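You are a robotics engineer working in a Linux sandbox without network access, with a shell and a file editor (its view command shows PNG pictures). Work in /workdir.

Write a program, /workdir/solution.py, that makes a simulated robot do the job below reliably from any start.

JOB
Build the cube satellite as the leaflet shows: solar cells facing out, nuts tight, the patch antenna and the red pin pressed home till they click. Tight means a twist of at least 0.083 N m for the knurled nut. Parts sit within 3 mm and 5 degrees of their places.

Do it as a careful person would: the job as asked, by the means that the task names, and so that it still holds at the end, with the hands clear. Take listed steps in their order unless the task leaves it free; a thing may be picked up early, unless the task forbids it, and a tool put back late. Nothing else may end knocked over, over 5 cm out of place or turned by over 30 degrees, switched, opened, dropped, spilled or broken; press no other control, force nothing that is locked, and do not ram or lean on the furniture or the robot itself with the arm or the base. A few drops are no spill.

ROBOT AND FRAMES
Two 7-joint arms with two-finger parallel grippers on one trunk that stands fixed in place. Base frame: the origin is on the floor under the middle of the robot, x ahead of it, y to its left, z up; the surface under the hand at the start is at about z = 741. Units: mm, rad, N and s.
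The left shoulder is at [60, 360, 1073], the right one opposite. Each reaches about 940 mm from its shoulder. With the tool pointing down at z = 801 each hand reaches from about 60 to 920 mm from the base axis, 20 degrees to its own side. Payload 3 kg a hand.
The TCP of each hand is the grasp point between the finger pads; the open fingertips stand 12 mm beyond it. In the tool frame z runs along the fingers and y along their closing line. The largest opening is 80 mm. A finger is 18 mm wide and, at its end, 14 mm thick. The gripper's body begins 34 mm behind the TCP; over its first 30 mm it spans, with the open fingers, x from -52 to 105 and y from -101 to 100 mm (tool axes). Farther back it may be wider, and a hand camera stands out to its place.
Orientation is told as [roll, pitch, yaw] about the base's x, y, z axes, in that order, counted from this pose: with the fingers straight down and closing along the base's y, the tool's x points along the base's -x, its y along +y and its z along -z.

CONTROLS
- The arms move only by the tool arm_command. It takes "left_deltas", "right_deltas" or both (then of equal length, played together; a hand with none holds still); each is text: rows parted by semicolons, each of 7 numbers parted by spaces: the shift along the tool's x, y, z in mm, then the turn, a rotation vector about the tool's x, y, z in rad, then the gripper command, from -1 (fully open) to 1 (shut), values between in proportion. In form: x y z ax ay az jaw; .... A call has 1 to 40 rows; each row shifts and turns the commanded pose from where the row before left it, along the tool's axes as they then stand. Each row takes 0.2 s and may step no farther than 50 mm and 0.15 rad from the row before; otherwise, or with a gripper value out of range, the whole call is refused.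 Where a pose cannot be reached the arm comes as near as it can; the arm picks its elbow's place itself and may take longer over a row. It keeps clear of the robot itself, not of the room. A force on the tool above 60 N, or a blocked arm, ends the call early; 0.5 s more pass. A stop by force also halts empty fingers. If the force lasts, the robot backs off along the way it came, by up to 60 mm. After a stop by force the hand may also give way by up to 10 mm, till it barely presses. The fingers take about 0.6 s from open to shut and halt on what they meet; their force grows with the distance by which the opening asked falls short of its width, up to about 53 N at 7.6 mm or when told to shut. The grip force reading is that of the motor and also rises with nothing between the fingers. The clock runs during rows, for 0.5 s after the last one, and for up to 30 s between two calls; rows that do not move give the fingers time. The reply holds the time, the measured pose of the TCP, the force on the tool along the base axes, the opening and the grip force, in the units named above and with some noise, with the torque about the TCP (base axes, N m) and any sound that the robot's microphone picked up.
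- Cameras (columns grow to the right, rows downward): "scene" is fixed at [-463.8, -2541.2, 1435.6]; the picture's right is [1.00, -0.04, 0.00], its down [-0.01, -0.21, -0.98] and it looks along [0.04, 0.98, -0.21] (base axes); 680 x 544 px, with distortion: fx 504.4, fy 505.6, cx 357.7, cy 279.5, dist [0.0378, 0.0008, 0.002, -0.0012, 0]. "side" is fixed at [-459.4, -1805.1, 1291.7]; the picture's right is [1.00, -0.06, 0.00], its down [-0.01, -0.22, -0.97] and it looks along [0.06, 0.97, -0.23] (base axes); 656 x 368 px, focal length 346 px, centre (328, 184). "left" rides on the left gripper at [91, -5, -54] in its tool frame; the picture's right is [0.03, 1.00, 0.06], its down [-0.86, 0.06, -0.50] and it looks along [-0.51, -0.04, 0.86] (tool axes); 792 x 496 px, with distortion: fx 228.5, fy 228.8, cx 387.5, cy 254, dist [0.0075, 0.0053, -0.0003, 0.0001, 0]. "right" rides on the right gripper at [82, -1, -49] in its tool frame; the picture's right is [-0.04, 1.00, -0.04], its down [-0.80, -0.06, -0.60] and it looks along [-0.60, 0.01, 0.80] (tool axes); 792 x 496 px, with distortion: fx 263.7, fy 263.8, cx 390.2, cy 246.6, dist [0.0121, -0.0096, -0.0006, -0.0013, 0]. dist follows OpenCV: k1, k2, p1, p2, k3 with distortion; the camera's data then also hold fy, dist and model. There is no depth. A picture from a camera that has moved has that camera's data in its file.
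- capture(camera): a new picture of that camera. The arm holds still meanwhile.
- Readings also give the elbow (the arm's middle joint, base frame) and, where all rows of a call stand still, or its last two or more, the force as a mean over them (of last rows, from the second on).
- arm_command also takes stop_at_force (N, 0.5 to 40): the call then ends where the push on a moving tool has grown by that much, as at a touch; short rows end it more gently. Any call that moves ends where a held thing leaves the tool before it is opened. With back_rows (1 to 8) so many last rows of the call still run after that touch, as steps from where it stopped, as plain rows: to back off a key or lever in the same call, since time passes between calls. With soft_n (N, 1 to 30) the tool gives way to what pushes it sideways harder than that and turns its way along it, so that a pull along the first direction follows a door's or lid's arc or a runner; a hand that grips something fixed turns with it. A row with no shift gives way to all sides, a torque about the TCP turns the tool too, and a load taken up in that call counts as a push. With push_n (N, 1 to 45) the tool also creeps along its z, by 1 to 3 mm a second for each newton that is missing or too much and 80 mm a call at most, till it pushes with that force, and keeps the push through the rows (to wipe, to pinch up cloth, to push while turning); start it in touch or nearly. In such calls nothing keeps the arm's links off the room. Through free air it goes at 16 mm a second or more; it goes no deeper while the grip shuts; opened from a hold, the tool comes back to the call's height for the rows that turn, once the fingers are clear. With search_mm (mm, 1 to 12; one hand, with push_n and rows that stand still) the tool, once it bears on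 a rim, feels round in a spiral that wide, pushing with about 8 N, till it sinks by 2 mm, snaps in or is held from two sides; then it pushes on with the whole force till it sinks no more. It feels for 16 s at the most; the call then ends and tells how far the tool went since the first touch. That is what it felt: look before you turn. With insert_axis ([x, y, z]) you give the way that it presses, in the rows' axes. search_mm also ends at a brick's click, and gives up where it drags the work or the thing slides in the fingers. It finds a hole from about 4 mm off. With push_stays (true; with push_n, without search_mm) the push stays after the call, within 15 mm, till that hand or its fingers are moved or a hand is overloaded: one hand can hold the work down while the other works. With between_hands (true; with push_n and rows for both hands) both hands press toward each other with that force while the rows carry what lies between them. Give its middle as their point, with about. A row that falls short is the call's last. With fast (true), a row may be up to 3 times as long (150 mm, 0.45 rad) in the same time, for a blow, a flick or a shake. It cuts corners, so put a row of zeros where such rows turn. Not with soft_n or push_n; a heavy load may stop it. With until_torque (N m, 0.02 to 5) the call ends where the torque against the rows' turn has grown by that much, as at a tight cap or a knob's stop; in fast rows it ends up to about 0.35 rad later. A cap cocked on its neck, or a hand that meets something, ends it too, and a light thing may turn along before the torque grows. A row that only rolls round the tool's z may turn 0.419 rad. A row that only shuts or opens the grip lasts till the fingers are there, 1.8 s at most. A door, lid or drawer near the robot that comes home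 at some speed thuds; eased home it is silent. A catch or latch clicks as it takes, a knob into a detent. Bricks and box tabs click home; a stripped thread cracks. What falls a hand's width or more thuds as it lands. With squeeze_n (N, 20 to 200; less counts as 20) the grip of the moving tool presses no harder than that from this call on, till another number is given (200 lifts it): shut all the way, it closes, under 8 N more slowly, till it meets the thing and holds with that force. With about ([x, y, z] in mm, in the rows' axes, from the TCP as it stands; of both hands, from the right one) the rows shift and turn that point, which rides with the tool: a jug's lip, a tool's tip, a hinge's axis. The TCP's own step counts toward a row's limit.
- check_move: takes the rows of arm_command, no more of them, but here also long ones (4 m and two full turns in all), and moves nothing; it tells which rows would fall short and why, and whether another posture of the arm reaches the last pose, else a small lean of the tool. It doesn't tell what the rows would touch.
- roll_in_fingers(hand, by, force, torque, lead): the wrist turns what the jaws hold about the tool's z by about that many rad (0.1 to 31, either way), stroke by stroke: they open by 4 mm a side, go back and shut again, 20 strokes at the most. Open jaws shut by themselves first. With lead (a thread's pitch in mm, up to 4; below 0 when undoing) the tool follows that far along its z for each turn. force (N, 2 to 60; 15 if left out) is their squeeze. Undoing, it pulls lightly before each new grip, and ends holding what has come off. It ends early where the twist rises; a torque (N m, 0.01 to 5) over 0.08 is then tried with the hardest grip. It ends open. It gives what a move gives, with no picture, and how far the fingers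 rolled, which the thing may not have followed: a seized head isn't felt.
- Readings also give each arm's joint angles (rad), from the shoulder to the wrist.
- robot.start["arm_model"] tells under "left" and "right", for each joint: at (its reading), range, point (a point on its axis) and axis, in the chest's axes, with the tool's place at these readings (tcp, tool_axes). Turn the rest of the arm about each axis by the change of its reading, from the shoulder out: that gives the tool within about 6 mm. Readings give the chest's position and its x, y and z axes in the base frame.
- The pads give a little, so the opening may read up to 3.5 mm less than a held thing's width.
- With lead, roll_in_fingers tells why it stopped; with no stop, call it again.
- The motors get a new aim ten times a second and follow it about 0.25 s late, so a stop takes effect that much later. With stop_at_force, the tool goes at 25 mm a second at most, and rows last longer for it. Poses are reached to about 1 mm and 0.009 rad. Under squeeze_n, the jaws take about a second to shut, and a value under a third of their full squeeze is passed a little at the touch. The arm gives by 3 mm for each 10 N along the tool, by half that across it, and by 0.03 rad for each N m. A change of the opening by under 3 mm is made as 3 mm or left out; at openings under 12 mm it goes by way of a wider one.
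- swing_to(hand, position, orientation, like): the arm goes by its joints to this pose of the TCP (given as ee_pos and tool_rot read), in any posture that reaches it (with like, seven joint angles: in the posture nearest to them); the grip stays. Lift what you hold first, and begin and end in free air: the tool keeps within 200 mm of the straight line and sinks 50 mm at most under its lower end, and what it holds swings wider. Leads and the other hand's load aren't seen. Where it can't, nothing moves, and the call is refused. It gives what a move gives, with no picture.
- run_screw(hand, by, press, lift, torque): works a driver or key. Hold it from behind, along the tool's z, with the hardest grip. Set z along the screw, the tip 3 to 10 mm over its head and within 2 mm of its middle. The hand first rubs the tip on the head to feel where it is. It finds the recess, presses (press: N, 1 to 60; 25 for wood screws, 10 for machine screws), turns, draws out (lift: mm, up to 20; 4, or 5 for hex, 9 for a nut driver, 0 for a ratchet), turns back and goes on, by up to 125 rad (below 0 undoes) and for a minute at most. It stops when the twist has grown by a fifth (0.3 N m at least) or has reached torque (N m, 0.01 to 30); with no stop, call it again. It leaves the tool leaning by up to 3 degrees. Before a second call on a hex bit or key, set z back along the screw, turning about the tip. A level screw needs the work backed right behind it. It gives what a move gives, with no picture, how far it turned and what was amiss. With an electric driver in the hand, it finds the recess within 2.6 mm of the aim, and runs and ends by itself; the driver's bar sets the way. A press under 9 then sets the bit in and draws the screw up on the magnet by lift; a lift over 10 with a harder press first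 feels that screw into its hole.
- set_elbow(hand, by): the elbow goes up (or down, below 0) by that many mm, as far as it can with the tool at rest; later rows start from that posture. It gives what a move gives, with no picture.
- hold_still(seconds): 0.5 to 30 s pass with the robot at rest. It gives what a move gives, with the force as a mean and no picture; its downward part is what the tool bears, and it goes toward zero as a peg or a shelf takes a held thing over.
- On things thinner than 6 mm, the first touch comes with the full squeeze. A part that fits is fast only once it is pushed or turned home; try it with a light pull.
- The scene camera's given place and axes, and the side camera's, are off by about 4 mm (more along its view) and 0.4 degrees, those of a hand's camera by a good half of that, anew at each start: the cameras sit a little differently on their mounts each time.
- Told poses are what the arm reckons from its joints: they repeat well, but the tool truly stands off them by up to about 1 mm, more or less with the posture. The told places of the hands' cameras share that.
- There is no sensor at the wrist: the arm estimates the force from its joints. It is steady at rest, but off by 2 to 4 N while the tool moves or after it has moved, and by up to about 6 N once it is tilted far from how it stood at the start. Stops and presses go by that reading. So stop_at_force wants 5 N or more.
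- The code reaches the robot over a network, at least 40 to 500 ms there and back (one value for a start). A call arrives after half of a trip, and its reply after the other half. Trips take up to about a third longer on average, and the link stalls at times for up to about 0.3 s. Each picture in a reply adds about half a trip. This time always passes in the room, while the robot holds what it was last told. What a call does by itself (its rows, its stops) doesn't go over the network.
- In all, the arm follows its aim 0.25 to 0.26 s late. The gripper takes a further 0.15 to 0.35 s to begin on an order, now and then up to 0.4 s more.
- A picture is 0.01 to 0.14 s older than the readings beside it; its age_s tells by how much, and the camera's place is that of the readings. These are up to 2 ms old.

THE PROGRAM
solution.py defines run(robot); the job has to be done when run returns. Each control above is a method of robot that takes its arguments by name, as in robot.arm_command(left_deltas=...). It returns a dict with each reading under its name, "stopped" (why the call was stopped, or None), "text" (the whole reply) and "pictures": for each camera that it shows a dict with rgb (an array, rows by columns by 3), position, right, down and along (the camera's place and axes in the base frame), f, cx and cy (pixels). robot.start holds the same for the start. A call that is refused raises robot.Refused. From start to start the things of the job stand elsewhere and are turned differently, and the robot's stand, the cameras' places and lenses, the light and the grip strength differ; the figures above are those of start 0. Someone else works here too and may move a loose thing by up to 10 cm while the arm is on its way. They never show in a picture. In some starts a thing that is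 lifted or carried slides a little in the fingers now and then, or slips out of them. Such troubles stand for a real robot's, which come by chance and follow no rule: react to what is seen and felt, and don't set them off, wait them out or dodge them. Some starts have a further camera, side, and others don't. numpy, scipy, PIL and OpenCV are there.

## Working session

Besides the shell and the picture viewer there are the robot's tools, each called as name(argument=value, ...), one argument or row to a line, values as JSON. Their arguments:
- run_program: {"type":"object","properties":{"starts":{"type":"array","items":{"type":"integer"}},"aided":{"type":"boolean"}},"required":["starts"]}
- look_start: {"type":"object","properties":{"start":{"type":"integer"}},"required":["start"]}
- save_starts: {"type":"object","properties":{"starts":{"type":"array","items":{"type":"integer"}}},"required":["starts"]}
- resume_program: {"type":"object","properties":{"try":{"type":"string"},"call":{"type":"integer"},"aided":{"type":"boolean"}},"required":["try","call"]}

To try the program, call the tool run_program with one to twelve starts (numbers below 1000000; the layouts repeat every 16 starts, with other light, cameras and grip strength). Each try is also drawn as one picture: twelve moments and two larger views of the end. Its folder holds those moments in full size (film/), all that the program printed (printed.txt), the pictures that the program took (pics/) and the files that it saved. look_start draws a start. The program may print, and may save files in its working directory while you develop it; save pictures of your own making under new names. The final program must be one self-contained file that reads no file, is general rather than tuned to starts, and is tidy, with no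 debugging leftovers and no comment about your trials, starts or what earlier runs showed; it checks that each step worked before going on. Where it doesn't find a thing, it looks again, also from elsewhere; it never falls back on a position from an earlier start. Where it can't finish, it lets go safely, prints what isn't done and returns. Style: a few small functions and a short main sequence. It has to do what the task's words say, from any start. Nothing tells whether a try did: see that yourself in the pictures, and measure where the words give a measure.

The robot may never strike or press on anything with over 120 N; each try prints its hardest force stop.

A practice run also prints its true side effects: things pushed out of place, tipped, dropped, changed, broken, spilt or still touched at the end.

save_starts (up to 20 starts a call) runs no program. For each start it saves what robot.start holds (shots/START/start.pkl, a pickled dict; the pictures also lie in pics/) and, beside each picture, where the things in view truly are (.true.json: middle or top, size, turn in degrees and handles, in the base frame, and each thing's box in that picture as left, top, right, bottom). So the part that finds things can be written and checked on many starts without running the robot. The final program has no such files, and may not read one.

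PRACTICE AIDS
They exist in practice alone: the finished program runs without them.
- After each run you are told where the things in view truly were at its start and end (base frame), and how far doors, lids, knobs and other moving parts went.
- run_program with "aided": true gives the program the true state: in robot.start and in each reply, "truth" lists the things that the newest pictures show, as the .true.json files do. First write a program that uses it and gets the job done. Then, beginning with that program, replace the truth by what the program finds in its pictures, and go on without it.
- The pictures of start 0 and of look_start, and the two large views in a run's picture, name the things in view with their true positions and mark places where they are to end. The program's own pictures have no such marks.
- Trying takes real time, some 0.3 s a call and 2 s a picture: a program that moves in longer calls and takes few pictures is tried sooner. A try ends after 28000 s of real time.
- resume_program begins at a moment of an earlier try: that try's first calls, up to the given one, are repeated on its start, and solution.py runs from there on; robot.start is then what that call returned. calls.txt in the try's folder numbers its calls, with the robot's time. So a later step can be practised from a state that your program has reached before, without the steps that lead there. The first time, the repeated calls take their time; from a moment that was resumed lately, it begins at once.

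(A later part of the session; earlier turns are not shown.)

```bash
cd /workdir && cat src/f_find.py src/g_bench.py src/h_plan.py
```

```text
# ---------------------------------------------------------------- finding things in views from above

CELL = 2.0
GRID = np.stack(np.meshgrid(np.arange(420, 1060, CELL), np.arange(-680, 680, CELL), [0.0], indexing="ij"), -1)[:, :, 0]


def cells(points):
    """The grid's indices under the points."""
    index = np.rint((points[..., :2] - GRID[0, 0, :2]) / CELL).astype(int)
    return tuple(np.moveaxis(np.clip(index, 0, np.array(GRID.shape[:2]) - 1), -1, 0))


def from_above(view, z):
    """The picture laid on the grid at that height, and how well it shows each cell."""
    uv = view.pixels(GRID + z * Z)
    sight = view.T[:3, 3] - GRID - z * Z
    weight = view.sample(uv, view.clear) * np.maximum(sight[..., 2], 0) ** 3 / norm(sight) ** 5
    return view.sample(uv), (1e5 * weight).astype(np.float32)


def stencil(kind, yaw, scale):
    """The kind's edges and coloured spots from above, to be laid over a grain and a colour map."""
    edges = kind.shape.edges
    edges = edges[(abs(edges[:, 2] - kind.level) < 7.5) & (abs(edges[:, 5]) < 0.7)]
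    points = edges[:, :3] + edges[:, 9:] * np.cross(edges[:, 3:6], Z)
    half = int(scale * norm(points[:, :2]).max() / CELL) + 3
    image = np.zeros((2 * half + 1, 2 * half + 1, 3), np.float32)
    copies = kind.turns[0] // kind.turns[1]
    for k in range(copies):
        R = spin(yaw + 2 * np.pi * k / kind.turns[0])[:2, :2]
        twice = 2 * np.arctan2(*(edges[:, 3:5] @ R.T).T) + np.pi
        for places, values in ((points[:, :2], np.c_[np.cos(twice), np.sin(twice), 0 * twice]), (kind.spots, Z)):
            index = np.rint(scale * places @ R.T / CELL).astype(int) + half
            np.add.at(image, tuple(index.T), values / len(places) / copies)
    return cv2.GaussianBlur(image, (0, 0), 0.5)


def likely_poses(kind, views, floor, scale, number, allowed=True):
    """The poses on the floor, with their scores, in which the kind's outline and colour match best."""
    total, weights = 0, 1e-3
    for view in views:
        image, weight = from_above(view, floor + scale * kind.level)
        total = total + weight[..., None] * np.dstack([grain_of(image), kind.colour(*cv2.split(image))])
        weights = weights + weight[..., None]
    maps = cv2.split((total / weights).astype(np.float32))
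    period = 2 * np.pi / kind.turns[0]
    yaws = np.linspace(0, period, int(period * norm(kind.shape.edges[:, :2]).mean() / 3) + 1, endpoint=False)
    scores = []
    for yaw in yaws:
        a, b, colour = (cv2.filter2D(m, -1, s) for m, s in zip(maps, cv2.split(stencil(kind, yaw, scale))))
        scores.append((a + b) * np.minimum(colour, 0.7) * allowed)
    score, best = np.max(scores, 0), np.argmax(scores, 0)
    peaks = np.argwhere((score == ndimage.maximum_filter(score, 5)) & (score > 0.4 * score.max()) & (score > 0.005))
    found = [(score[i, j], pose(GRID[i, j] + floor * Z, yaws[best[i, j]] * Z)) for i, j in peaks]
    return sorted(found, key=lambda one: -one[0])[:number]


def best_views(views, point, number=3):
    def merit(view):
        sight = view.T[:3, 3] - point
        return view.sees(point + 25 * np.array([X, Y, -X, -Y, 0 * Z])).mean() * sight[2] ** 3 / norm(sight) ** 5
    return sorted(views, key=merit)[-number:]


def colour_share(thing, views, others=()):
    """How many of the thing's spots show its colour, in the view that shows most."""
    kind = thing.kind
    points = thing.at(np.c_[kind.spots, np.full(len(kind.spots), kind.level)])
    shares = [kind.colour(*view.sample(view.pixels(points)[None])[0].T)[view.sees(points, others)] for view in views]
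    return max(share.sum() / max(len(share), 1) for share in shares)


def footprint(things, margin):
    mask = np.zeros(GRID.shape[:2], np.uint8)
    for thing in things:
        corners = cells(thing.at(thing.shape.corners))
        cv2.fillConvexPoly(mask, cv2.convexHull(np.int32(corners).T[:, ::-1].copy()), 1)
    return distance_to(mask) <= margin


def distance_to(mask):
    return CELL * cv2.distanceTransform((mask == 0).astype(np.uint8), cv2.DIST_L2, 5).clip(0, 1e3)


def bare_mat(views, table):
    """The cells in which the table's blue mat is seen, and the cells of the whole mat."""
    seen, weights = 0, 1e-3
    for view in views:
        image, weight = from_above(view, table)
        light = image.sum(2) + 1
        hue = image / light[..., None]
        bluish = (weight > 0.1 * weight.max()) & (hue[..., 2] > 1.15 * hue[..., 0])
        if bluish.sum() > 2000:
            mat = np.median(hue[bluish], 0)
            alike = (norm(hue - mat) < 0.5 * norm(mat - 1 / 3)) & (light > 0.55 * np.median(light[bluish]))
            seen, weights = seen + weight * alike, weights + weight
    bare = ndimage.binary_opening(seen / weights > 0.2, iterations=2)
    labels, _ = ndimage.label(bare)
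    bare &= np.bincount(labels.ravel())[labels] > 3000
    outline = cv2.convexHull(np.int32(np.argwhere(bare)[:, ::-1]))
    return bare, cv2.fillConvexPoly(np.zeros(bare.shape, np.uint8), outline, 1) > 0


# ---------------------------------------------------------------- what is known of the table and the things on it

SEEN = 0.4
LOOSE_KINDS = (RACK, DECK, RADIO, BATTERY, COMPUTER, PATCH, NUT, SPACER, PIN)


class Bench:
    def __init__(self):
        self.frame, self.loose, self.used = None, [], []
        self.bare = self.mat = self.ground = None

    @property
    def table(self):
        return self.frame.T[2, 3]

    @property
    def scale(self):
        return self.frame.scale

    def things(self, *without):
        return [thing for thing in (self.frame, *self.loose) if thing not in without]

    def all_of(self, kind):
        return [thing for thing in self.loose if thing.kind is kind]

    def find_frame(self, views):
        """Finds the empty frame, whose size and foot give the kit's scale and the table's height."""
        poses = [found for z in range(729, 754, 6) for found in likely_poses(FRAME, views, z, 0.96, 2)]
        tries = []
        for _, T in sorted(poses, key=lambda one: -one[0])[:4]:
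            near = best_views(views, T[:3, 3])
            for scale in (0.92, 0.96, 1.0):
                tries.append(fit(Thing(frame_shape(), T, scale, FRAME), near, (5, 5, 5, 1e-4, 1e-4, 0.1, 0.02)))
        best = max(tries, key=lambda thing: thing.support)
        near = best_views(views, best.T[:3, 3])
        tries = [fit(replace(best, T=best.T @ turn), near, (5, 5, 5, 1e-4, 1e-4, 0.1, 0.02)) for turn in QUARTERS]
        self.frame = max(tries, key=lambda thing: thing.support)
        return self.frame.support > SEEN

    def map_trays(self):
        """The wide things that hide the mat are the trays: notes the height of their floors and rims."""
        standing = footprint([thing for thing in self.things() if thing.T[2, 3] < self.table + 2], 4)
        inside = distance_to(self.bare | standing | ~self.mat)
        trays = (distance_to(inside > 68) < 100) & (inside > 0)
        self.ground = trays * np.where(inside < 9, 11, 4)

    def place_of(self, seat):
        """A pose that is given in the frame's nominal axes, in the base's."""
        return self.frame.T @ pose(self.scale * seat[:3, 3], turn_of(seat))

    def room_under(self, points, things):
        """By how much the points could sink before one of them touches something."""
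        room = (points[:, 2] - self.table - self.ground[cells(points)]).min()
        for thing in things:
            local = thing.local(points[norm(points[:, :2] - thing.T[:2, 3]) < thing.shape.radius + 3])[:, None]
            low, high = thing.shape.boxes[:, 0], thing.shape.boxes[:, 1]
            over = ((local > low - 1.5) & (local < high + 1.5))[..., :2].all(2)
            room = np.min(thing.scale * (local - high)[..., 2][over], initial=room)
        return room

    def floor_under(self, thing):
        around = footprint([thing], 10) & ~footprint([thing], 3)
        return self.table + 4 * (self.bare[around].mean() < 0.3)

    def find(self, kind, views):
        """Adds the things of the kind that the views show and that are not known yet."""
        missing = kind.count - len(self.all_of(kind)) - self.used.count(kind)
        if missing <= 0:
            return
        allowed = self.mat & ~footprint(self.things(), 2)
        tries = []
        for _, T in likely_poses(kind, views, self.table + 2, self.scale, 2 * missing + 2, allowed):
            thing = Thing(kind.shape, T, self.scale, kind)
            T[2, 3] = self.floor_under(thing)
            near = best_views(views, T[:3, 3])
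            for k in range(kind.turns[0] // kind.turns[1]):
                turned = replace(thing, T=T @ spin(2 * np.pi * k / kind.turns[0]))
                tries.append(fit(turned, near, reaches=FAR[1:], others=self.things()))
        for thing in sorted(tries, key=lambda one: -one.support):
            taken = footprint(self.things(), 2)[cells(thing.T[:3, 3])]
            if missing and not taken and thing.support > SEEN and colour_share(thing, views) > 0.4:
                self.loose.append(thing)
                missing -= 1


# ---------------------------------------------------------------- the leaflet's steps, and how to take the parts

@dataclass
class Step:
    """seats: equally good end poses in the frame's axes. entry: how far above them the part first meets its guide."""
    kind: Kind
    seats: list
    entry: float


def threaded(kind, z, x=0.0, y=0.0):
    turns = min(kind.turns[1], 12)
    return Step(kind, [shift(x, y, z) @ spin(2 * np.pi * k / turns) for k in range(turns)], ROD_TIP - z)


def storey(board, z):
    return [threaded(board, z), threaded(SPACER, z + 1.6, -33, 0), threaded(SPACER, z + 1.6, 33, 4)]


STACK = [*storey(BATTERY, 22), *storey(COMPUTER, 51.6), threaded(RADIO, 81.2)]
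WALLS = [Step(PANEL, [turn @ shift(0, -47.1, 16.1)], RAIL_TOP - 16.1) for turn in QUARTERS]
TOP = [threaded(DECK, 82.8), *(threaded(NUT, 113.2, x, y) for x, y in RODS),
       Step(PIN, [shift(0, -36, 122.6) @ spin(2 * yaw) @ spin(np.pi / 2, Y) @ shift(z=-7) for yaw in ROUND], 18),
       Step(PATCH, [shift(z=124.4) @ turn for turn in QUARTERS], 7.3)]
GAP = 4.0


@dataclass
class Grip:
    """tool: the tool's pose in the part's axes. goal: the part's pose at the end."""
    arm: Arm
    part: Thing
    tool: np.ndarray
    width: float
    goal: np.ndarray
    cost: float

    @property
    def opening(self):
        return min(max(self.width + 2 * GAP, 12.5), 80)

    @cached_property
    def skin(self):
        return hand_skin(self.opening)


def grips(arms, part, goals):
    """The ways within reach to take the part and bring it to one of the goals, the easiest first."""
    found = []
    for (x, y, tips, yaw, width), half, lean in product(part.kind.grips, (0, np.pi), np.radians(range(-45, 46, 9))):
        place = part.scale * np.array([x, y, tips]) + (12 * np.cos(lean) + 9 * abs(np.sin(lean))) * Z
        tool = shift(*place) @ spin(yaw + half) @ spin(lean, Y) @ DOWN
        for arm in arms:
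            cost = 10 * abs(lean) + np.hypot(x, y) / 10 + arm.strain(part.T @ tool)
            for goal in goals if np.isfinite(cost) else []:
                end = goal @ tool
                total = cost + arm.strain(end) + 10 * (1 + end[2, 2]) + arm.wrist(part.T @ tool)[0] / 1000
                found.append(Grip(arm, part, tool, part.scale * width, goal, total))
    return sorted((grip for grip in found if np.isfinite(grip.cost)), key=lambda grip: grip.cost)


def best_grip(bench, arms, part, goals, lift=0.0):
    """The easiest grip with room for the hand, both at the part and that far above the goal."""
    for grip in grips(arms, part, goals):
        others = bench.things(part)
        if (bench.room_under(apply(part.T @ grip.tool, grip.skin), [part, *others]) > 1
                and bench.room_under(apply(grip.goal @ grip.tool, grip.skin), others) > -lift):
            return grip
    return None


def poses_on_mat(bench, thing, turns, pitch):
    """Poses of the thing all over the mat, turned from its own by these angles."""
    places = GRID[::pitch, ::pitch][bench.mat[::pitch, ::pitch]] + bench.table * Z
    poses = np.tile([spin(yaw_of(thing.T) + turn) for turn in np.radians(turns)], (len(places), 1, 1, 1))
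    poses[..., :3, 3] = places[:, None]
    return poses.reshape(-1, 4, 4)


def soles(thing, poses):
    """For each of the poses, points that cover the thing's underside."""
    corners = thing.scale * thing.shape.corners
    sole = lattice(*np.linspace(corners.min(0), corners.max(0), 11).T[:2], [0])
    return sole @ poses[:, :3, :3].transpose(0, 2, 1) + poses[:, None, :3, 3]


def effort(thing, poses):
    return norm(soles(thing, poses) - soles(thing, thing.T[None])).mean(1)


def shoulder_distances(arms, poses):
    return np.array([norm(poses[:, :2, 3] - arm.shoulder[:2]) for arm in arms])


def rack_lanes(bench, arms, rack):
    """Poses to which the rack can be drawn so that its panels are in reach, each with the cells that this needs free."""
    free = distance_to((bench.ground > 0) | ~bench.mat) + 10 * footprint([rack], 2)
    poses = poses_on_mat(bench, rack, range(-60, 61, 12), 7)
    poses = np.concatenate([[rack.T], poses])
    for slot in SLOTS:
        poses = poses[shoulder_distances(arms, poses @ shift(*rack.scale * slot[:3, 3])).min(0) < 785]
    lanes, hand = [], Shape().solid((-92, 92), (-135, -75), (0, 1))
    for T in poses[effort(rack, poses).argsort()]:
        way = between(rack.T, T, 16)
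        if free[cells(soles(rack, way))].min() > 6 and all(effort(replace(rack, T=T), old[None]) > 25 for old, _ in lanes):
            moved = [replace(rack, T=T, shape=shape) for T in way for shape in (rack.shape, hand)]
            lanes.append((T, footprint(moved if (T != rack.T).any() else [rack], 0)))
            if len(lanes) == 60:
                break
    return lanes


def arrangement(bench, arms):
    """A stand for the frame that both arms reach, a pose for the rack, and the cells that have to be free for both."""
    frame, (rack,) = bench.frame, bench.all_of(RACK)
    stands = np.concatenate([[frame.T], poses_on_mat(bench, frame, range(-45, 45, 15), 5)])
    stands = stands[shoulder_distances(arms, stands).max(0) < 780]
    under = cells(soles(frame, stands))
    parts = distance_to(footprint(bench.things(frame, rack), 0))
    base = (np.maximum(shoulder_distances(arms, stands).max(0) - 725, 0) ** 2 / 100 + 0.01 * effort(frame, stands)
            + 4 * (effort(frame, stands) > 0) + 0.05 * np.maximum(90 - parts[under].min(1), 0))
    plans = []
    for T, lane in rack_lanes(bench, arms, rack):
        room = distance_to(lane | (bench.ground > 0) | ~bench.mat)[under].min(1)
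        cost = base + 150 / (room + 0.1) + 0.03 * effort(rack, T[None]) + 8 * (np.minimum(parts[under].min(1), parts[lane].min()) < 10)
        plans.append((cost.min(), stands[cost.argmin()], T, lane))
    if not plans:
        raise Trouble("there is no room for the frame and the rack within reach")
    return min(plans, key=lambda plan: plan[0])
```

```bash
cd /workdir && cat src/i_job.py; for f in mk.py ed.py lg.sh ov.py dev.py x/log.py x/m4.py x/m6.py u3.py; do echo "#### $f"; cat $f; done; ls runs x
```

```text
# ---------------------------------------------------------------- the job

class Builder:
    def __init__(self, robot):
        self.robot, self.bench = robot, Bench()
        self.arms = [Arm(robot, side) for side in ("left", "right")]

    def park(self, arm):
        home = shift(420, 480 * arm.sign, 1080) @ DOWN
        if norm((arm.aim - home)[:3, 3]) > 5:
            arm.move(arm.within_reach(shift(z=max(1000 - arm.aim[2, 3], 0)) @ arm.aim), home)

    def travel(self, arm, goal, load=None):
        """Up, over everything on the table and down to the goal, with the other arm out of the way."""
        self.park(self.arms[arm is self.arms[0]])
        points = np.vstack([hand_skin(80)] + ([load.at(load.shape.corners)] if load else []))
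        hang = max(-(points @ T[2, :3]).min() for T in (arm.aim, goal))
        height = (self.bench.table if self.bench.frame else 755) + 160 + hang
        tops = [arm.within_reach(shift(z=height - T[2, 3]) @ T) for T in (arm.aim, goal) if T[2, 3] < height]
        arm.move(*tops, goal)
        if norm((arm.T - goal)[:3, 3]) > 8:
            arm.settle(goal)

    def overview(self, arm):
        views = []
        for y, distance in (350, 340), (70, 360):
            self.travel(arm, arm.within_reach(arm.facing(np.array([725, y * arm.sign, 741]), distance, lean=0.33)))
            views.append(arm.look())
        return views

    def circle(self, arm):
        """Views of the frame from several sides."""
        views, middle = [], self.bench.frame.at(60 * Z)
        ahead = np.arctan2(*(middle - arm.shoulder)[1::-1])
        for yaw, lean, distance in (0, 0.45, 240), (-1.2, 0, 230), (0, 0, 230), (1.2, 0, 230), (0, -0.35, 290):
            T = arm.facing(middle, distance, ahead + yaw, lean)
            self.travel(arm, arm.within_reach(shift(z=max(self.bench.table + 180 - T[2, 3], 0)) @ T))
            views.append(arm.look())
        return views

    def survey(self):
        """Finds the frame, corrects the cameras' places on it, and finds all the rest."""
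        bench, views, rounds = self.bench, [], []
        for arm in self.arms:
            views += [arm.view_of(self.robot.start), *self.overview(arm)]
        if not bench.find_frame(views[:3]) and not bench.find_frame(views[3:]):
            raise Trouble("the frame is not to be seen")
        for arm in self.arms[::-1]:
            around = self.circle(arm)
            rounds.append((around, fit(bench.frame, around, (5, 5, 8, 1e-4, 1e-4, 0.05, 0.02), FAR + 3 * NEAR,
                                       lens_spread=(2.5, 0.005))))
        z, scale = np.mean([(frame.T[2, 3], frame.scale) for _, frame in rounds], 0)
        for around, frame in rounds:
            frame.T[2, 3], frame.scale = z, scale
            bench.frame = fit(frame, around, (2, 2, 1e-3, 1e-4, 1e-4, 0.02, 1e-5), 2 * NEAR, lens_spread=(2.5, 0.005))
        bench.bare, bench.mat = bare_mat(views, bench.table)
        for kind in LOOSE_KINDS:
            bench.find(kind, views)
        bench.map_trays()

    def follow(self, thing, view, spread=FLAT, reaches=FAR):
        """Updates the thing's pose from a new view; tells whether it is there."""
        others = self.bench.things(thing)
        tries = [fit(thing, [view], spread, rounds, others) for rounds in (NEAR, reaches)]
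        best = max(tries, key=lambda one: one.support)
        if best.support > SEEN:
            thing.T = best.T
        return best.support > SEEN

    def next_panel(self):
        """Looks at the foremost panel in the rack from its front, and notes it as a thing of its own."""
        bench, (rack,) = self.bench, self.bench.all_of(RACK)
        slot, *behind = SLOTS[bench.used.count(PANEL):]
        middle = rack.at(slot[:3, 3] + 80 * Z)
        arm = min(self.arms, key=lambda one: norm(one.shoulder - middle))
        self.travel(arm, arm.within_reach(arm.facing(middle, 150, yaw_of(rack.T) + ACROSS)))
        view = arm.look()
        if not self.follow(rack, view):
            raise Trouble("the rack is no longer there")
        rack.shape = rack_shape(behind)
        T = rack.T @ shift(*rack.scale * slot[:3, 3])
        tries = [fit(Thing(PANEL.shape, T @ shift(x) @ spin(lean, X) @ turn, rack.scale, PANEL), [view],
                     (2, 0.5, 0.3, 0.02, 1e-4, 0.01, 1e-5), NEAR, bench.things(), T[:3, :3])
                 for x, lean, turn in product((-1.5, 1.5), (-0.025, 0, 0.025), QUARTERS[:1])]
        bench.loose.append(max(tries, key=lambda one: one.support))

    def take(self, grip):
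        """Takes the part; returns it in the tool's axes."""
        arm, part = grip.arm, grip.part
        arm.opening = min(grip.width + 30, 80)
        self.travel(arm, shift(z=45) @ part.T @ grip.tool)
        view = arm.look()
        if part.kind is not PANEL and not self.follow(part, view):
            raise Trouble(f"the {part.kind.name} is no longer there")
        arm.opening = grip.opening
        arm.settle(shift(z=25) @ part.T @ grip.tool)
        if arm.touch(-25 * Z, 10) > 1.5:
            raise Trouble(f"the fingers met something at the {part.kind.name}")
        held = inv(arm.T) @ part.T
        held[1, 3] -= (held @ grip.tool)[1, 3]
        if not -4 < arm.grip(0) - grip.width < 2:
            raise Trouble(f"the {part.kind.name} is not in the fingers")
        self.bench.loose.remove(part)
        return replace(part, T=held)

    def inspect(self, arm, load):
        """Sees how the load sits in the fingers and where the frame is."""
        view = arm.look()
        seen = fit(replace(load, T=view.tool @ load.T), [view], (1, 1, 0.3, 0.005, 0.005, 0.02, 1e-5), FAR[1:],
                   axes=view.tool[:3, :3])
        if load.kind is not PANEL:
            load.T = inv(view.tool) @ seen.T
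        view.others.append(seen)
        if not self.follow(self.bench.frame, view, (2, 2, 1e-3, 1e-4, 1e-4, 0.03, 1e-5)):
            raise Trouble("the frame is no longer there")

    def bring(self, step):
        bench = self.bench
        if step.kind is PANEL:
            self.next_panel()
        goals = [bench.place_of(seat) for seat in step.seats]
        entry = bench.scale * step.entry
        choices = [best_grip(bench, self.arms, part, goals, max(entry - 15, 0)) for part in bench.all_of(step.kind)]
        grip = min(filter(None, choices), key=lambda one: one.cost)
        arm, seat = grip.arm, next(seat for seat, goal in zip(step.seats, goals) if goal is grip.goal)
        load = self.take(grip)

        def tool_at(lift):
            return shift(z=lift) @ bench.place_of(seat) @ inv(load.T)

        self.travel(arm, tool_at(entry + 20), load)
        for x, y in (0, 0), (0, 0), (1, 0), (-1, 0), (0, 1), (0, -1):
            self.inspect(arm, load)
            arm.settle(tool_at(entry + 4) @ shift(x, y))
            lowest = max(3 - bench.room_under(apply(tool_at(0), grip.skin), bench.things()), -1)
            left = arm.touch((lowest - entry - 4) * Z, 12)
            if lowest + left < entry - 4:
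                return grip, seat, load
            arm.move(tool_at(entry + 20))
        raise Trouble(f"the {step.kind.name} does not go in")

    def leave(self, step, grip, seat):
        arm, bench = grip.arm, self.bench
        arm.grip(grip.opening)
        arm.move(shift(z=50) @ arm.aim)
        arm.grip(80)
        seen = fit(replace(grip.part, T=bench.place_of(seat)), [arm.look()], (1, 1, 3, 0.01, 0.01, 0.02, 1e-5), others=[bench.frame])
        bench.frame.shape.join(step.kind.shape, seat, edges=step.kind not in (PANEL, NUT, PIN))
        bench.used.append(step.kind)

    def mount(self, step):
        grip, seat, _ = self.bring(step)
        self.leave(step, grip, seat)
#### mk.py
import glob,sys,pickle,base64
# usage: mk.py [x/main.py [rundir call]]   (no args: clean final program)
s=''.join(open(f).read() for f in sorted(glob.glob('/workdir/src/*.py')))
if len(sys.argv)>1:
    st=None; call=0
    if len(sys.argv)>3:
        call=int(sys.argv[3]); st=base64.b64encode(pickle.load(open(glob.glob(f'/workdir/runs/{sys.argv[2]}*/states.pkl')[0],'rb'))[call]).decode()
    s+='\n\nSTATE=%r\nSTATE_CALL=%d\n'%(st,call)+open('/workdir/x/log.py').read()+open(sys.argv[1]).read()
open('/workdir/solution.py','w').write(s)
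#### ed.py
def sub(f,a,b,n=1):
    f=f if '/' in f else [x for x in __import__('glob').glob('/workdir/src/'+f+'*')][0]
    s=open(f).read(); assert s.count(a)>=1,(f,a); assert n!=1 or s.count(a)==1,('multi',f,a); open(f,'w').write(s.replace(a,b))
def cut(f,a,b,new=''):
    f=f if '/' in f else [x for x in __import__('glob').glob('/workdir/src/'+f+'*')][0]
    s=open(f).read(); i=s.index(a); j=s.index(b,i+1) if b else len(s); open(f,'w').write(s[:i]+new+s[j:])
#### lg.sh
#!/bin/bash
# lg.sh run from to : log section
sed -n "/STATE $2 /,/STATE $3 /p" runs/$1*/log.txt | tr -s ' ' | cut -c1-${4:-170}
#### ov.py
from dev import *
# ov.py RUN size cols items ; item = fit index (overlay) | vN (whole view) | cN (fit, no marks)
L=runlog(sys.argv[1]); n=int(sys.argv[2]); ims=[]
for a in sys.argv[4:]:
    if a[0]=='v': im=L['view'](int(a[1:])).rgb[::-1,::-1]; h,w=im.shape[:2]; ims.append(cv2.resize(im[:,(w-h)//2:(w+h)//2],(n,n))); continue
    f=L['fits'][int(a.lstrip('c'))]; v=L['view'](f['views'][-1]); v.others=v.others[:1]+[unpack(o) for o in f['others']]; ims.append(overlay(v,[unpack(f['thing'])],size=n,marks=a[0]!='c'))
save('v/t.png',grid(ims,int(sys.argv[3])))
#### dev.py
import glob,pickle,json,sys,os
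for _f in sorted(glob.glob('/workdir/src/*.py')): exec(compile(open(_f).read(),_f,'exec'))
np.set_printoptions(suppress=True,precision=3,linewidth=200)
from vis0 import loadp,save,grid
def told_tool(r,side):
    T=shift(*r[side+'_ee_pos']); T[:3,:3]=Rotation.from_euler('xyz',r[side+'_tool_rot']).as_matrix(); return T@DOWN
def mount_of(start,side):
    return inv(told_tool(start,side))@View(start['pictures'][side],np.eye(4)).told
def mkview(f,lens,mount,opening=80):
    v=View(loadp(f),lens); v.others=[Thing(hand_shape(opening),v.told@inv(mount))]; return v
def overlay(v,things,z=3,size=None,marks=True):
    uvs=[v.outline(t,[o for o in things if o is not t]) for t in things]
    al=np.vstack([u[1] for u in uvs])
    if len(al)==0: return np.zeros((size or 100,size or 100,3),np.uint8)
    c=(al.min(0)+al.max(0))/2; h=(al.max(0)-al.min(0)).max()/2+8
    if size: z=size/(2*h)
    n=int(round(2*h*z)); M=np.array([[-z,0,(c[0]+h)*z],[0,-z,(c[1]+h)*z]])
    im=cv2.warpAffine(np.ascontiguousarray(v.rgb),M,(size or n,size or n),flags=cv2.INTER_CUBIC)
    for _,uv,nr in uvs:
        if not len(uv) or not marks: continue
        o,w=v.edges_near(uv,nr,1.5)
        for p,a,b in zip(uv@M[:,:2].T+M[:,2],o,w):
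            cv2.circle(im,(int(p[0]*8),int(p[1]*8)),8,(0,255,0) if abs(a)<.8 and b>.4 else (255,0,0),-1,cv2.LINE_AA,3)
    return im
def ortho(v,T,xs,ys,z,res,gridmm=10):
    u,w=np.meshgrid(np.arange(xs[0],xs[1],1/res),np.arange(ys[1],ys[0],-1/res))
    uv=v.pixels(apply(T,np.stack([u,w,u*0+z],-1))).astype(np.float32)
    im=cv2.remap(np.ascontiguousarray(v.rgb),uv[...,0],uv[...,1],cv2.INTER_CUBIC)
    if gridmm:
        for x in np.arange(np.ceil(xs[0]/gridmm)*gridmm,xs[1],gridmm):
            for y in np.arange(np.ceil(ys[0]/gridmm)*gridmm,ys[1],gridmm):
                cv2.drawMarker(im,(int(round((x-xs[0])*res)),int(round((ys[1]-y)*res))),(255,0,0) if x or y else (255,255,0),0,4)
    return im
def load(n):
    d=pickle.load(open(glob.glob(f'/workdir/runs/00[89]_start{n}/data.pkl')[0],'rb'))
    d['lens']={s:np.eye(4) for s in('left','right')}; d['V']={}
    for k,p in d['pics'].items():
        s=k.split('_')[0]; v=View(p,d['lens'][s]); v.tool=v.told@inv(d['mount'][s]); v.others=[Thing(hand_shape(80),v.tool)]; d['V'][k]=v
    d['get']=lambda name:[t for t in d['truth'] if name in t['name']]
    return d
STARTS=[17,18,19,20,21,22,23,24,25,27,28,29,30,31]
def tpose(t): return shift(*t['centre'][:2],t['foot_top_z'][0])@spin(np.radians(t['yaw']))
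KINDS={k.name:k for k in(FRAME,PANEL,*LOOSE_KINDS)}
def pack(t): return dict(kind=t.kind.name if t.kind else None,T=t.T.copy(),scale=t.scale,support=t.support,shape=None if t.kind and t.shape is t.kind.shape else(t.shape.edges,t.shape.boxes))
def unpack(d):
    k=KINDS.get(d['kind']); s=Shape()
    if d['shape'] is None: s=k.shape
    else: s.edges,s.boxes=d['shape']
    return Thing(s,d['T'].copy(),d['scale'],k,d['support'])
def fake_arms():
    out=[]
    for side,sg in(('left',1),('right',-1)):
        a=Arm.__new__(Arm); a.side,a.sign,a.shoulder=side,sg,np.array([60,360.*sg,1073]); out.append(a)
    return out
def cached_bench(n):
    s=pickle.load(open('/workdir/benches.pkl','rb'))[n]; B=Bench(); B.bare,B.mat=s['bare'],s['mat']; B.frame=unpack(s['frame']); B.frame.shape=frame_shape(); B.loose=[unpack(t) for t in s['loose']]; B.map_trays(); return B
def runlog(prefix):
    L=pickle.load(open(glob.glob(f'/workdir/runs/{prefix}*/log.pkl')[0],'rb')); cache={}
    def view(i):
        if i not in cache:
            d=L['views'][i]; p=dict(d['pic']); p['rgb']=cv2.imdecode(p['rgb'],1)[...,::-1]; v=View(p,d['lens']); v.tool=d['tool']; v.others=[Thing(hand_shape(d['width']),v.tool)]; v.id=i; v.truth=d['truth']; v.side=d['side']; v.call=d['call']; cache[i]=v
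        return cache[i]
    L['view']=view; return L
def crop(v,point,r,size=380):
    c=v.pixels(np.array([point],float))[0]; h=r*v.focal[0]/norm(v.T[:3,3]-point); z=size/2/h
    return cv2.warpAffine(np.ascontiguousarray(v.rgb),np.array([[-z,0,(c[0]+h)*z],[0,-z,(c[1]+h)*z]]),(size,size),flags=cv2.INTER_CUBIC)
#### x/log.py
# ---- development wrapper: logs calls, views and fits; saves/restores state for resume
import pickle,base64,zlib,traceback,sys,time as _time
np.set_printoptions(suppress=True,precision=2,linewidth=200)
KINDS={k.name:k for k in(FRAME,PANEL,*LOOSE_KINDS)}
LOG={'views':[],'fits':[]}; _out=[]; NCALL=[0]; TRUTH=[[]]
def say(*a): _out.append(' '.join(str(x) for x in a))
class Spy:
    def __init__(s,r): s.r=r; s.start=r.start; s.Refused=r.Refused
    def __getattr__(s,name):
        def call(**kw):
            r=getattr(s.r,name)(**kw); NCALL[0]+=1; s.last=r
            if r.get('truth'): TRUTH[0]=r['truth']
            if name!='capture':
                side=kw.get('hand') or('left' if 'left_deltas' in kw else 'right'); o={k:v for k,v in kw.items() if 'deltas' not in k and k!='hand'}
                extra=[l for l in r['text'].split('\n') if l and not l.startswith(('left_','right_','time_s','chest','truth','left joints allow','right joints allow'))]
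                say('#%d'%NCALL[0],side[0],name[:4],o or '',np.array(r[side+'_ee_pos']),'F',np.array(r[side+'_wrist_force']),'Tz',r[side+'_ft_torque'][2],'w',r[side+'_gripper_width'],r[side+'_finger_force'],' | '.join(extra)[:400].replace('the force on the tool changed by as much as was asked; the commanded pose now lies on the row\'s line, as far along as the tool got','FORCE'))
            return r
        return call
_view_of=Arm.view_of
def view_of(self,reply):
    v=_view_of(self,reply); v.id=len(LOG['views']); p=dict(reply['pictures'][self.side]); p['rgb']=cv2.imencode('.jpg',np.ascontiguousarray(p['rgb'][...,::-1]),[cv2.IMWRITE_JPEG_QUALITY,96,cv2.IMWRITE_JPEG_SAMPLING_FACTOR,cv2.IMWRITE_JPEG_SAMPLING_FACTOR_444])[1]
    LOG['views'].append(dict(pic=p,side=self.side,tool=v.tool,width=self.width,call=NCALL[0],truth=reply.get('truth'),lens=self.lens)); say('#%d'%NCALL[0],'view',v.id,self.side); return v
Arm.view_of=view_of
_fit=fit
def pack(t): return dict(kind=t.kind.name if t.kind else None,T=t.T.copy(),scale=t.scale,support=t.support,shape=None if t.kind and t.shape is t.kind.shape else(t.shape.edges,t.shape.boxes))
def unpack(d):
    k=KINDS.get(d['kind']); s=Shape()
    if d['shape'] is None: s=k.shape
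    else: s.edges,s.boxes=d['shape']
    return Thing(s,d['T'],d['scale'],k,d['support'])
def fit(thing,views,*a,**kw):
    r=_fit(thing,views,*a,**kw); f=sys._getframe(1)
    while f.f_code.co_name.startswith('<'): f=f.f_back
    who=f.f_code.co_name
    if not who.startswith('find'):
        e=inv(thing.T)@r.T; LOG['fits'].append(dict(who=who,given=pack(thing),thing=pack(r),views=[v.id for v in views],others=[pack(t) for t in views[-1].others[1:]]))
        say('   fit',len(LOG['fits'])-1,who,r.kind.name if r.kind else '',[v.id for v in views],'sup %.2f'%r.support,'at',r.T[:3,3],'%.1f'%np.degrees(yaw_of(r.T)),'moved',e[:3,3],np.degrees(turn_of(e)))
    return r
Arm.call_number=NCALL
STATES={}
def keep(b,label):
    B=b.bench; d={k:v for k,v in B.__dict__.items() if k not in('frame','loose','used')}
    if d.get('ground') is not None: d['ground']=d['ground'].astype(np.int16)
    STATES[NCALL[0]]=zlib.compress(pickle.dumps(dict(label=label,frame=pack(B.frame),loose=[pack(t) for t in B.loose],used=[k.name for k in B.used],rest=d,arms=[{k:getattr(a,k) for k in('lens','aim','mount','opening')} for a in b.arms])))
    say('=== STATE',label,'call',NCALL[0],'t',b.arms[0].reply['time_s'],b.arms[1].reply['time_s'],'real %.0f'%(_time.time()-_T0))
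def begin(robot):
    robot=Spy(robot)
    if not STATE: return Builder(robot)
    s=pickle.loads(zlib.decompress(base64.b64decode(STATE))); NCALL[0]=STATE_CALL
    robot.start=dict(robot.start,pictures={k:dict(rgb=np.zeros((8,8,3),np.uint8),position=Z,right=X,down=Y,along=Z,f=1,cx=0,cy=0) for k in('left','right')})
    b=Builder(robot); B=b.bench; B.__dict__.update(s['rest']); B.frame=unpack(s['frame']); B.loose=[unpack(t) for t in s['loose']]; B.used=[KINDS[k] for k in s['used']]
    for a,d in zip(b.arms,s['arms']): a.__dict__.update(d)
    return b
def truth(*names):
    for t in TRUTH[0]:
        if any(n in t['name'] for n in names): say('   true',t['name'],t['centre'],t['yaw'],t['tilt'],t['foot_top_z'])
_T0=_time.time()
def run(robot):
    try: main(begin(robot))
    except Exception: say(traceback.format_exc()[-900:]); print(_out[-1][-300:])
    open('log.txt','w').write('\n'.join(_out)+'\n'); pickle.dump(LOG,open('log.pkl','wb')); pickle.dump(STATES,open('states.pkl','wb'))
#### x/m4.py
def main(b):
    b.survey(); B=b.bench; say('table',B.table,'size',B.scale*130,[a.lens[:3,3] for a in b.arms]); keep(b,'survey')
    for i,step in enumerate(STACK+WALLS+TOP[:1]):
        b.mount(step); truth(step.kind.name,'frame'); keep(b,'step%d'%i)
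#### x/m6.py
def yaw(*a):
    t=[t for t in TRUTH[0] if 'nut' in t['name'] and t['centre'][2]>790]; f=[t for t in TRUTH[0] if 'frame' in t['name']]
    say('   nut',*a,[(x['yaw'],x['foot_top_z']) for x in t],'frame',[(x['centre'],x['yaw']) for x in f],'t',A.reply['time_s'],'real %.0f'%(_time.time()-_T0),'z',A.T[2,3])
def stroke(a,n,da,sq,op):
    a.grip(0,squeeze_n=sq); a.send([spin(da)]*n+[np.eye(4)]*2); t1=a.reply['right_ft_torque'][2]; ff=a.reply['right_finger_force']; a.grip(op); t2=a.reply['right_ft_torque'][2]
    m=int(n*da/.41)+1; a.send([spin(-n*da/m)]*m); a.look(); yaw(sq,ff,'twist %.3f'%(t1-t2)); return t1-t2
def main(b):
    global A
    B=b.bench; R=b.robot; grip,seat,load=b.bring(TOP[1]); a=A=grip.arm
    a.grip(22); a.settle(shift(z=B.table+126.7*B.scale+12-a.aim[2,3])@a.aim); n=int((a.wrist(a.T)[1]+2.9)/.4)
    a.send([spin(-.4)]*n+[np.eye(4)]); a.aim=a.aim@spin(-.4*n); a.look(); yaw()
    for k in range(10):
        if abs(stroke(a,12,.4,20,21))>.06: break
    C=B.place_of(seat); rad=np.arctan2(*(C-B.frame.T)[1::-1,3])
    T=min([shift(*a.T[:2,3],a.aim[2,3])@spin(rad+h+.55)@DOWN for h in(0,np.pi)],key=lambda T:abs(a.wrist(T)[1]+1.2)); a.settle(T); a.settle(shift(z=-4)@T)
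    for sq in 20,20,27,35,45,200,200: stroke(a,5,.1,sq,21)
#### u3.py
from dev import *
import time
A=fake_arms(); ims=[]
def outl(im,t,c):
    cs=cells(t.at(t.shape.corners)); cv2.polylines(im,[cv2.convexHull(np.int32(cs).T[:,::-1].copy())],True,c)
for n in [0]+STARTS:
    B=cached_bench(n); t0=time.time(); cost,F,R,lane=arrangement(B,A); t1=time.time(); rack=B.all_of(RACK)[0]
    im=np.zeros(B.mat.shape+(3,),np.uint8); im[B.mat]=(0,0,90); im[lane]=(60,60,130); im[B.ground>0]=(70,70,70)
    for t in B.things(): outl(im,t,(255,255,0))
    outl(im,replace(B.frame,T=F),(0,255,0)); outl(im,replace(rack,T=R),(255,0,0))
    def d(g): return '--' if g is None else '%s%.1f'%(g.arm.side[0],g.cost)
    B.loose+=[Thing(PANEL.shape,rack.T@shift(*B.scale*s[:3,3]),B.scale,PANEL) for s in SLOTS]
    row=['F',d(best_grip(B,A,B.frame,[F]))]; B.frame.T=F; row+=['R',d(best_grip(B,A,rack,[R]))]
    for st in STACK+TOP[:1]+TOP[-2:]:
        goals=[B.place_of(s) for s in st.seats]; gs=[g for g in [best_grip(B,A,p,goals,max(B.scale*st.entry-15,0)) for p in B.all_of(st.kind)] if g]
        g=min(gs,key=lambda g:g.cost) if gs else None; row+=[st.kind.name[:3],d(g)]
        if g: B.loose.remove(g.part)
    print(n,'%.0f'%cost,shoulder_distances(A,F[None]).T[0].round(),' '.join(row),'%.0f+%.0fs'%(t1-t0,time.time()-t1),flush=True)
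    ims.append(im[::-1,::-1][20:-20,180:-180])
save('v/t.png',grid(ims,5))
runs:
002_start0
003_start0
004_start0
005_start0
006_start0
007_start0
008_start17
008_start18
009_start19
009_start20
009_start21
009_start22
009_start23
009_start24
009_start25
009_start27
009_start28
009_start29
009_start30
009_start31
010_start0
011_start21
011_start22
012_start22
013_start22
014_start22
015_start22
016_start22
017_start22
018_start22

x:
collect.py
log.py
m1.py
m2.py
m3.py
m4.py
m5.py
m6.py
```

```bash
cd /workdir && ls runs/018_start22 runs/013_start22 runs/013_start22/film v | head -80; tail -60 runs/018_start22/log.txt | tr -s ' ' | cut -c1-200; cat runs/013_start22/printed.txt | tail -5
```

```text
runs/013_start22:
calls.txt
film
film.png
log.pkl
log.txt
pics
printed.txt
solution.py
states.pkl

runs/013_start22/film:
00_0s.png
01_19s.png
02_51s.png
03_94s.png
04_113s.png
05_148s.png
06_179s.png
07_237s.png
08_286s.png
09_337s.png
10_422s.png
11_487s.png

runs/018_start22:
calls.txt
film
film.png
log.pkl
log.txt
pics
printed.txt
solution.py
states.pkl

v:
003_left.png
006_left.png
008_left.png
010_left.png
014_right.png
016_right.png
019_right.png
m1.png
m2.png
t.png
t2.png
#250 r arm_ [714.4 69.2 879.5] F [0.3 1.5 0. ] Tz -0.07 w 20.8 0.0 
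#251 r arm_ [714.2 69.1 879.4] F [0.2 1.3 0.7] Tz -0.05 w 20.8 0.1 
#252 view 9 right
 nut 20 17.6 twist 0.000 [(71.0, [855.0, 871.0])] frame [([689.0, 37.0, 809.0], -86.0)] t 599.3 real 284 z 879.4
#253 r arm_ {'squeeze_n': 20} [714.2 68.9 879.3] F [ 0. 0.3 -0.1] Tz -0.1 w 13.7 17.4 
#254 r arm_ [714.2 68.7 879.8] F [-1.9 0.7 3.6] Tz 0.01 w 13.9 17.7 
#255 r arm_ [714.7 69.4 879. ] F [-0.7 -0.6 -0.3] Tz 0.01 w 20.8 0.1 
#256 r arm_ [714.1 69. 879.6] F [-0.3 -0.2 0.3] Tz -0.01 w 20.8 0.0 
#257 view 10 right
 nut 20 17.7 twist 0.000 [(49.0, [855.0, 871.0])] frame [([688.0, 38.0, 809.0], -87.0)] t 610.6 real 318 z 879.6
#258 r arm_ {'squeeze_n': 20} [714.2 68.9 879.4] F [-0.6 0.2 1. ] Tz -0.02 w 13.9 17.2 
#259 r arm_ [715. 70. 880.] F [1.2 2.4 2.5] Tz -0.13 w 13.7 16.9 
#260 r arm_ [714.7 69.2 880. ] F [-2.9 0. 0.1] Tz -0.01 w 20.8 0.1 
#261 r arm_ [714.9 69.1 879.3] F [0.3 0.3 1.4] Tz -0.03 w 20.8 0.1 
#262 view 11 right
 nut 20 16.9 twist -0.120 [(43.0, [855.0, 871.0])] frame [([686.0, 39.0, 809.0], -90.0)] t 621.8 real 342 z 879.3
#263 r arm_ [714.8 69.2 879.3] F [-1.2 0.4 -0.9] Tz -0.06 w 20.8 0.0 
#264 r arm_ [714.9 69.1 875.3] F [-1.9 1.4 1.7] Tz 0.05 w 20.8 0.0 
#265 r arm_ {'squeeze_n': 20} [714.4 68.3 874.9] F [-0.8 0.9 0.5] Tz -0.05 w 14.1 18.5 
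#266 r arm_ [715.1 68.8 875.8] F [-0.3 0.2 -0.5] Tz 0.01 w 14.1 17.8 
#267 r arm_ [715.1 68.8 875.6] F [-1.4 -0.2 0.9] Tz -0.11 w 21.0 0.1 
#268 r arm_ [714.9 68.9 875.7] F [ 0.8 1.7 -0.6] Tz 0.04 w 21.0 0.1 
#269 view 12 right
 nut 20 17.8 twist 0.120 [(41.0, [855.0, 871.0])] frame [([686.0, 39.0, 809.0], -91.0)] t 636.1 real 367 z 875.7
#270 r arm_ {'squeeze_n': 20} [714.8 68.8 875.7] F [ 0.2 0.7 -0.9] Tz -0.04 w 14.1 18.1 
#271 r arm_ [714.8 68.4 875.8] F [-1.4 0.8 0.5] Tz 0.15 w 14.1 17.7 
#272 r arm_ [714.8 68.5 875.8] F [-1.5 0.7 0.6] Tz 0.14 w 21.0 0.1 
#273 r arm_ [714.5 69.4 875. ] F [0.6 0.5 0.3] Tz 0.01 w 21.0 0.1 
#274 view 13 right
 nut 20 17.7 twist 0.010 [(40.0, [855.0, 871.0])] frame [([686.0, 39.0, 809.0], -91.0)] t 643.9 real 382 z 875.0
#275 r arm_ {'squeeze_n': 27} [714.9 69.1 875.3] F [0.9 1.2 0.1] Tz 0.08 w 14.1 23.6 
#276 r arm_ [715.1 69.1 875.1] F [-0.5 -0.4 1.2] Tz 0.03 w 13.9 23.1 
#277 r arm_ [715.1 69.1 875.2] F [-0.9 -0.2 1.2] Tz -0.01 w 21.0 0.0 
#278 r arm_ [714.6 68.7 875. ] F [0.7 1.3 1.7] Tz -0.04 w 21.0 0.1 
#279 view 14 right
 nut 27 23.1 twist 0.040 [(39.0, [855.0, 871.0])] frame [([686.0, 39.0, 809.0], -91.0)] t 651.9 real 399 z 875.0
#280 r arm_ {'squeeze_n': 35} [714.7 68.9 875.3] F [0.9 0.9 1.6] Tz -0.05 w 13.9 35.1 
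#281 r arm_ [715.4 68.9 875.2] F [-1.2 0.1 0.8] Tz 0.17 w 13.4 32.4 
#282 r arm_ [715.4 68.9 875.2] F [-1.3 0.1 0.8] Tz 0.09 w 21.4 0.0 
#283 r arm_ [715.2 68.5 874.9] F [0.9 1.3 0.7] Tz -0.15 w 21.4 0.1 
#284 view 15 right
 nut 35 32.4 twist 0.080 [(35.0, [855.0, 871.0])] frame [([686.0, 39.0, 809.0], -92.0)] t 659.9 real 415 z 874.9
#285 r arm_ {'squeeze_n': 45} [715. 68.8 875.1] F [0. 1.2 0. ] Tz -0.1 w 13.9 42.4 
#286 r arm_ [715.1 68.4 875.1] F [ 2. -0.8 -0.3] Tz 0.21 w 13.4 39.8 
#287 r arm_ [714.5 69. 874.9] F [0.1 0.5 0.6] Tz 0.11 w 21.4 0.0 
#288 r arm_ [714.3 69.1 874.4] F [ 0.4 -0.3 1.8] Tz -0.06 w 21.4 0.0 
#289 view 16 right
 nut 45 39.8 twist 0.100 [(27.0, [855.0, 871.0])] frame [([685.0, 40.0, 809.0], -93.0)] t 667.4 real 432 z 874.4
#290 r arm_ {'squeeze_n': 200} [714.6 68.8 874.7] F [0.6 0. 2.7] Tz -0.06 w 13.7 64.4 
#291 r arm_ [714.8 68.8 874.7] F [0.8 0.4 0.3] Tz 0.03 w 13.7 64.1 
#292 r arm_ [714.8 68.8 874.8] F [-0.1 1.1 0.3] Tz -0.02 w 20.6 0.2 
#293 r arm_ [715. 68.6 875.3] F [-1.2 3.2 1.8] Tz -0.07 w 20.6 0.0 
#294 view 17 right
 nut 200 64.1 twist 0.050 [(-2.0, [855.0, 871.0])] frame [([676.0, 51.0, 809.0], -118.0)] t 675.0 real 453 z 875.3
#295 r arm_ {'squeeze_n': 200} [714.8 69. 875.2] F [-1.8 1.3 0.9] Tz -0.01 w 13.7 63.3 
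#296 r arm_ [715.2 68.5 875.5] F [-0.5 0.5 2.4] Tz 0.19 w 13.7 63.9 
#297 r arm_ [715.2 68.6 875.5] F [0. 1.8 2.4] Tz 0.13 w 20.6 0.1 
#298 r arm_ [715. 69. 875.1] F [-0.8 -0.3 0.3] Tz 0.14 w 20.6 0.1 
#299 view 18 right
 nut 200 63.9 twist 0.060 [(-31.0, [855.0, 871.0])] frame [([670.0, 63.0, 809.0], -145.0)] t 682.8 real 475 z 875.1
```

View /workdir/start0/pics/000_right.png

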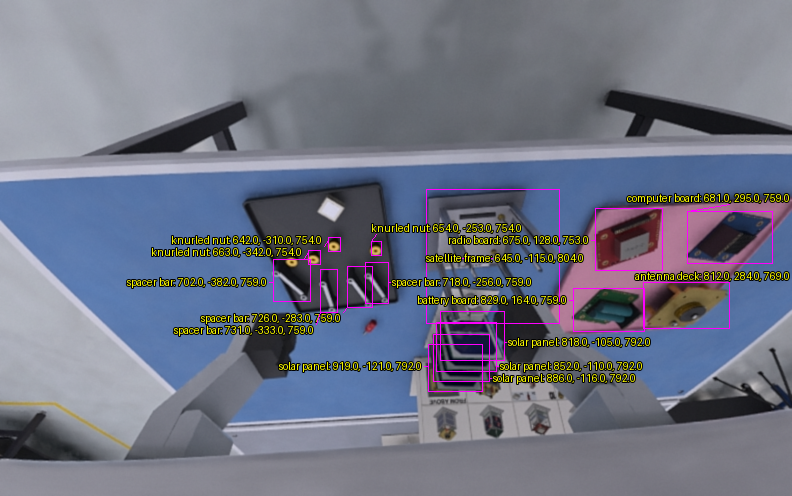

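```bash
cd /workdir && export OMP_NUM_THREADS=1 && sed -i 's/^    B.loose+=\[Thing(PANEL.*$//' u3.py && sed -i 's/\[20:-20,180:-180\]/[20:-20,110:-110]/; s/grid(ims,5)/grid(ims,4)/' u3.py && time python3 u3.py
```

```text
0 1506 [726. 631.] F r3.4 R -- bat l6.9 spa r0.6 spa r0.6 com l0.5 spa r0.6 spa r0.6 rad l0.6 ant l0.7 red r11.9 pat -- 3+1s
17 35 [708. 644.] F l3.5 R l19.2 bat l4.6 spa r0.6 spa r0.6 com l0.6 spa r0.6 spa r0.7 rad l0.6 ant l0.5 red l11.9 pat r0.5 2+1s
18 11 [707. 727.] F l6.2 R r8.1 bat l8.5 spa r0.7 spa r0.7 com l5.8 spa r0.7 spa r1.0 rad l0.6 ant l0.6 red -- pat r0.5 3+1s
19 36 [637. 761.] F l3.8 R r8.1 bat r0.6 spa l0.5 spa l0.6 com r0.7 spa l0.6 spa l0.7 rad r0.5 ant r0.5 red l11.8 pat l0.6 2+0s
20 21 [617. 725.] F l3.5 R r8.1 bat l0.6 spa r0.6 spa r0.6 com l1.0 spa r1.2 spa r2.9 rad l0.5 ant l0.5 red r11.8 pat r0.6 2+0s
21 27 [626. 732.] F l3.5 R r8.1 bat l0.7 spa r0.6 spa r0.6 com l0.5 spa r0.7 spa r0.7 rad l0.5 ant l0.6 red -- pat r0.5 2+0s
22 7 [712. 722.] F l3.5 R r8.1 bat l4.7 spa r0.6 spa r0.7 com l9.7 spa r0.7 spa r0.9 rad l0.6 ant l0.6 red -- pat r0.5 2+0s
23 31 [672. 693.] F r3.4 R r18.9 bat l0.5 spa r0.6 spa r0.6 com l1.1 spa r0.6 spa r0.6 rad l0.6 ant l0.6 red -- pat r0.5 2+0s
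24 25 [675. 727.] F l4.2 R r8.2 bat l0.6 spa r0.7 spa r0.7 com l0.5 spa r0.6 spa r0.7 rad l0.5 ant l0.7 red -- pat r6.3 2+1s
25 11 [680. 721.] F r3.5 R r8.1 bat l1.1 spa r0.9 spa r1.0 com l0.6 spa r2.9 spa r3.5 rad l0.6 ant l1.5 red -- pat r4.1 3+0s
27 9 [657. 730.] F l3.5 R r8.1 bat l0.5 spa r1.4 spa r1.7 com l0.9 spa r2.8 spa r3.0 rad l1.5 ant l1.3 red -- pat -- 2+0s
28 22 [600. 730.] F l3.5 R r8.1 bat l0.6 spa r0.8 spa r1.5 com l0.5 spa r2.9 spa r3.2 rad l0.5 ant l0.6 red r11.8 pat -- 2+0s
29 19 [703. 713.] F r3.5 R r8.1 bat l3.0 spa r1.0 spa r1.2 com l0.6 spa r1.2 spa r1.2 rad l0.6 ant l2.6 red -- pat -- 2+0s
30 23 [724. 694.] F -- R r8.1 bat l0.7 spa r0.6 spa r0.6 com l0.5 spa r0.6 spa r0.6 rad l0.6 ant l0.7 red -- pat r0.5 2+1s
31 27 [671. 732.] F r3.4 R r8.1 bat r2.1 spa l0.6 spa l0.8 com r1.0 spa l3.0 spa l5.3 rad r0.6 ant r0.5 red -- pat -- 2+1s
real	0m41.305s
user	0m40.227s
sys	0m0.987s
```

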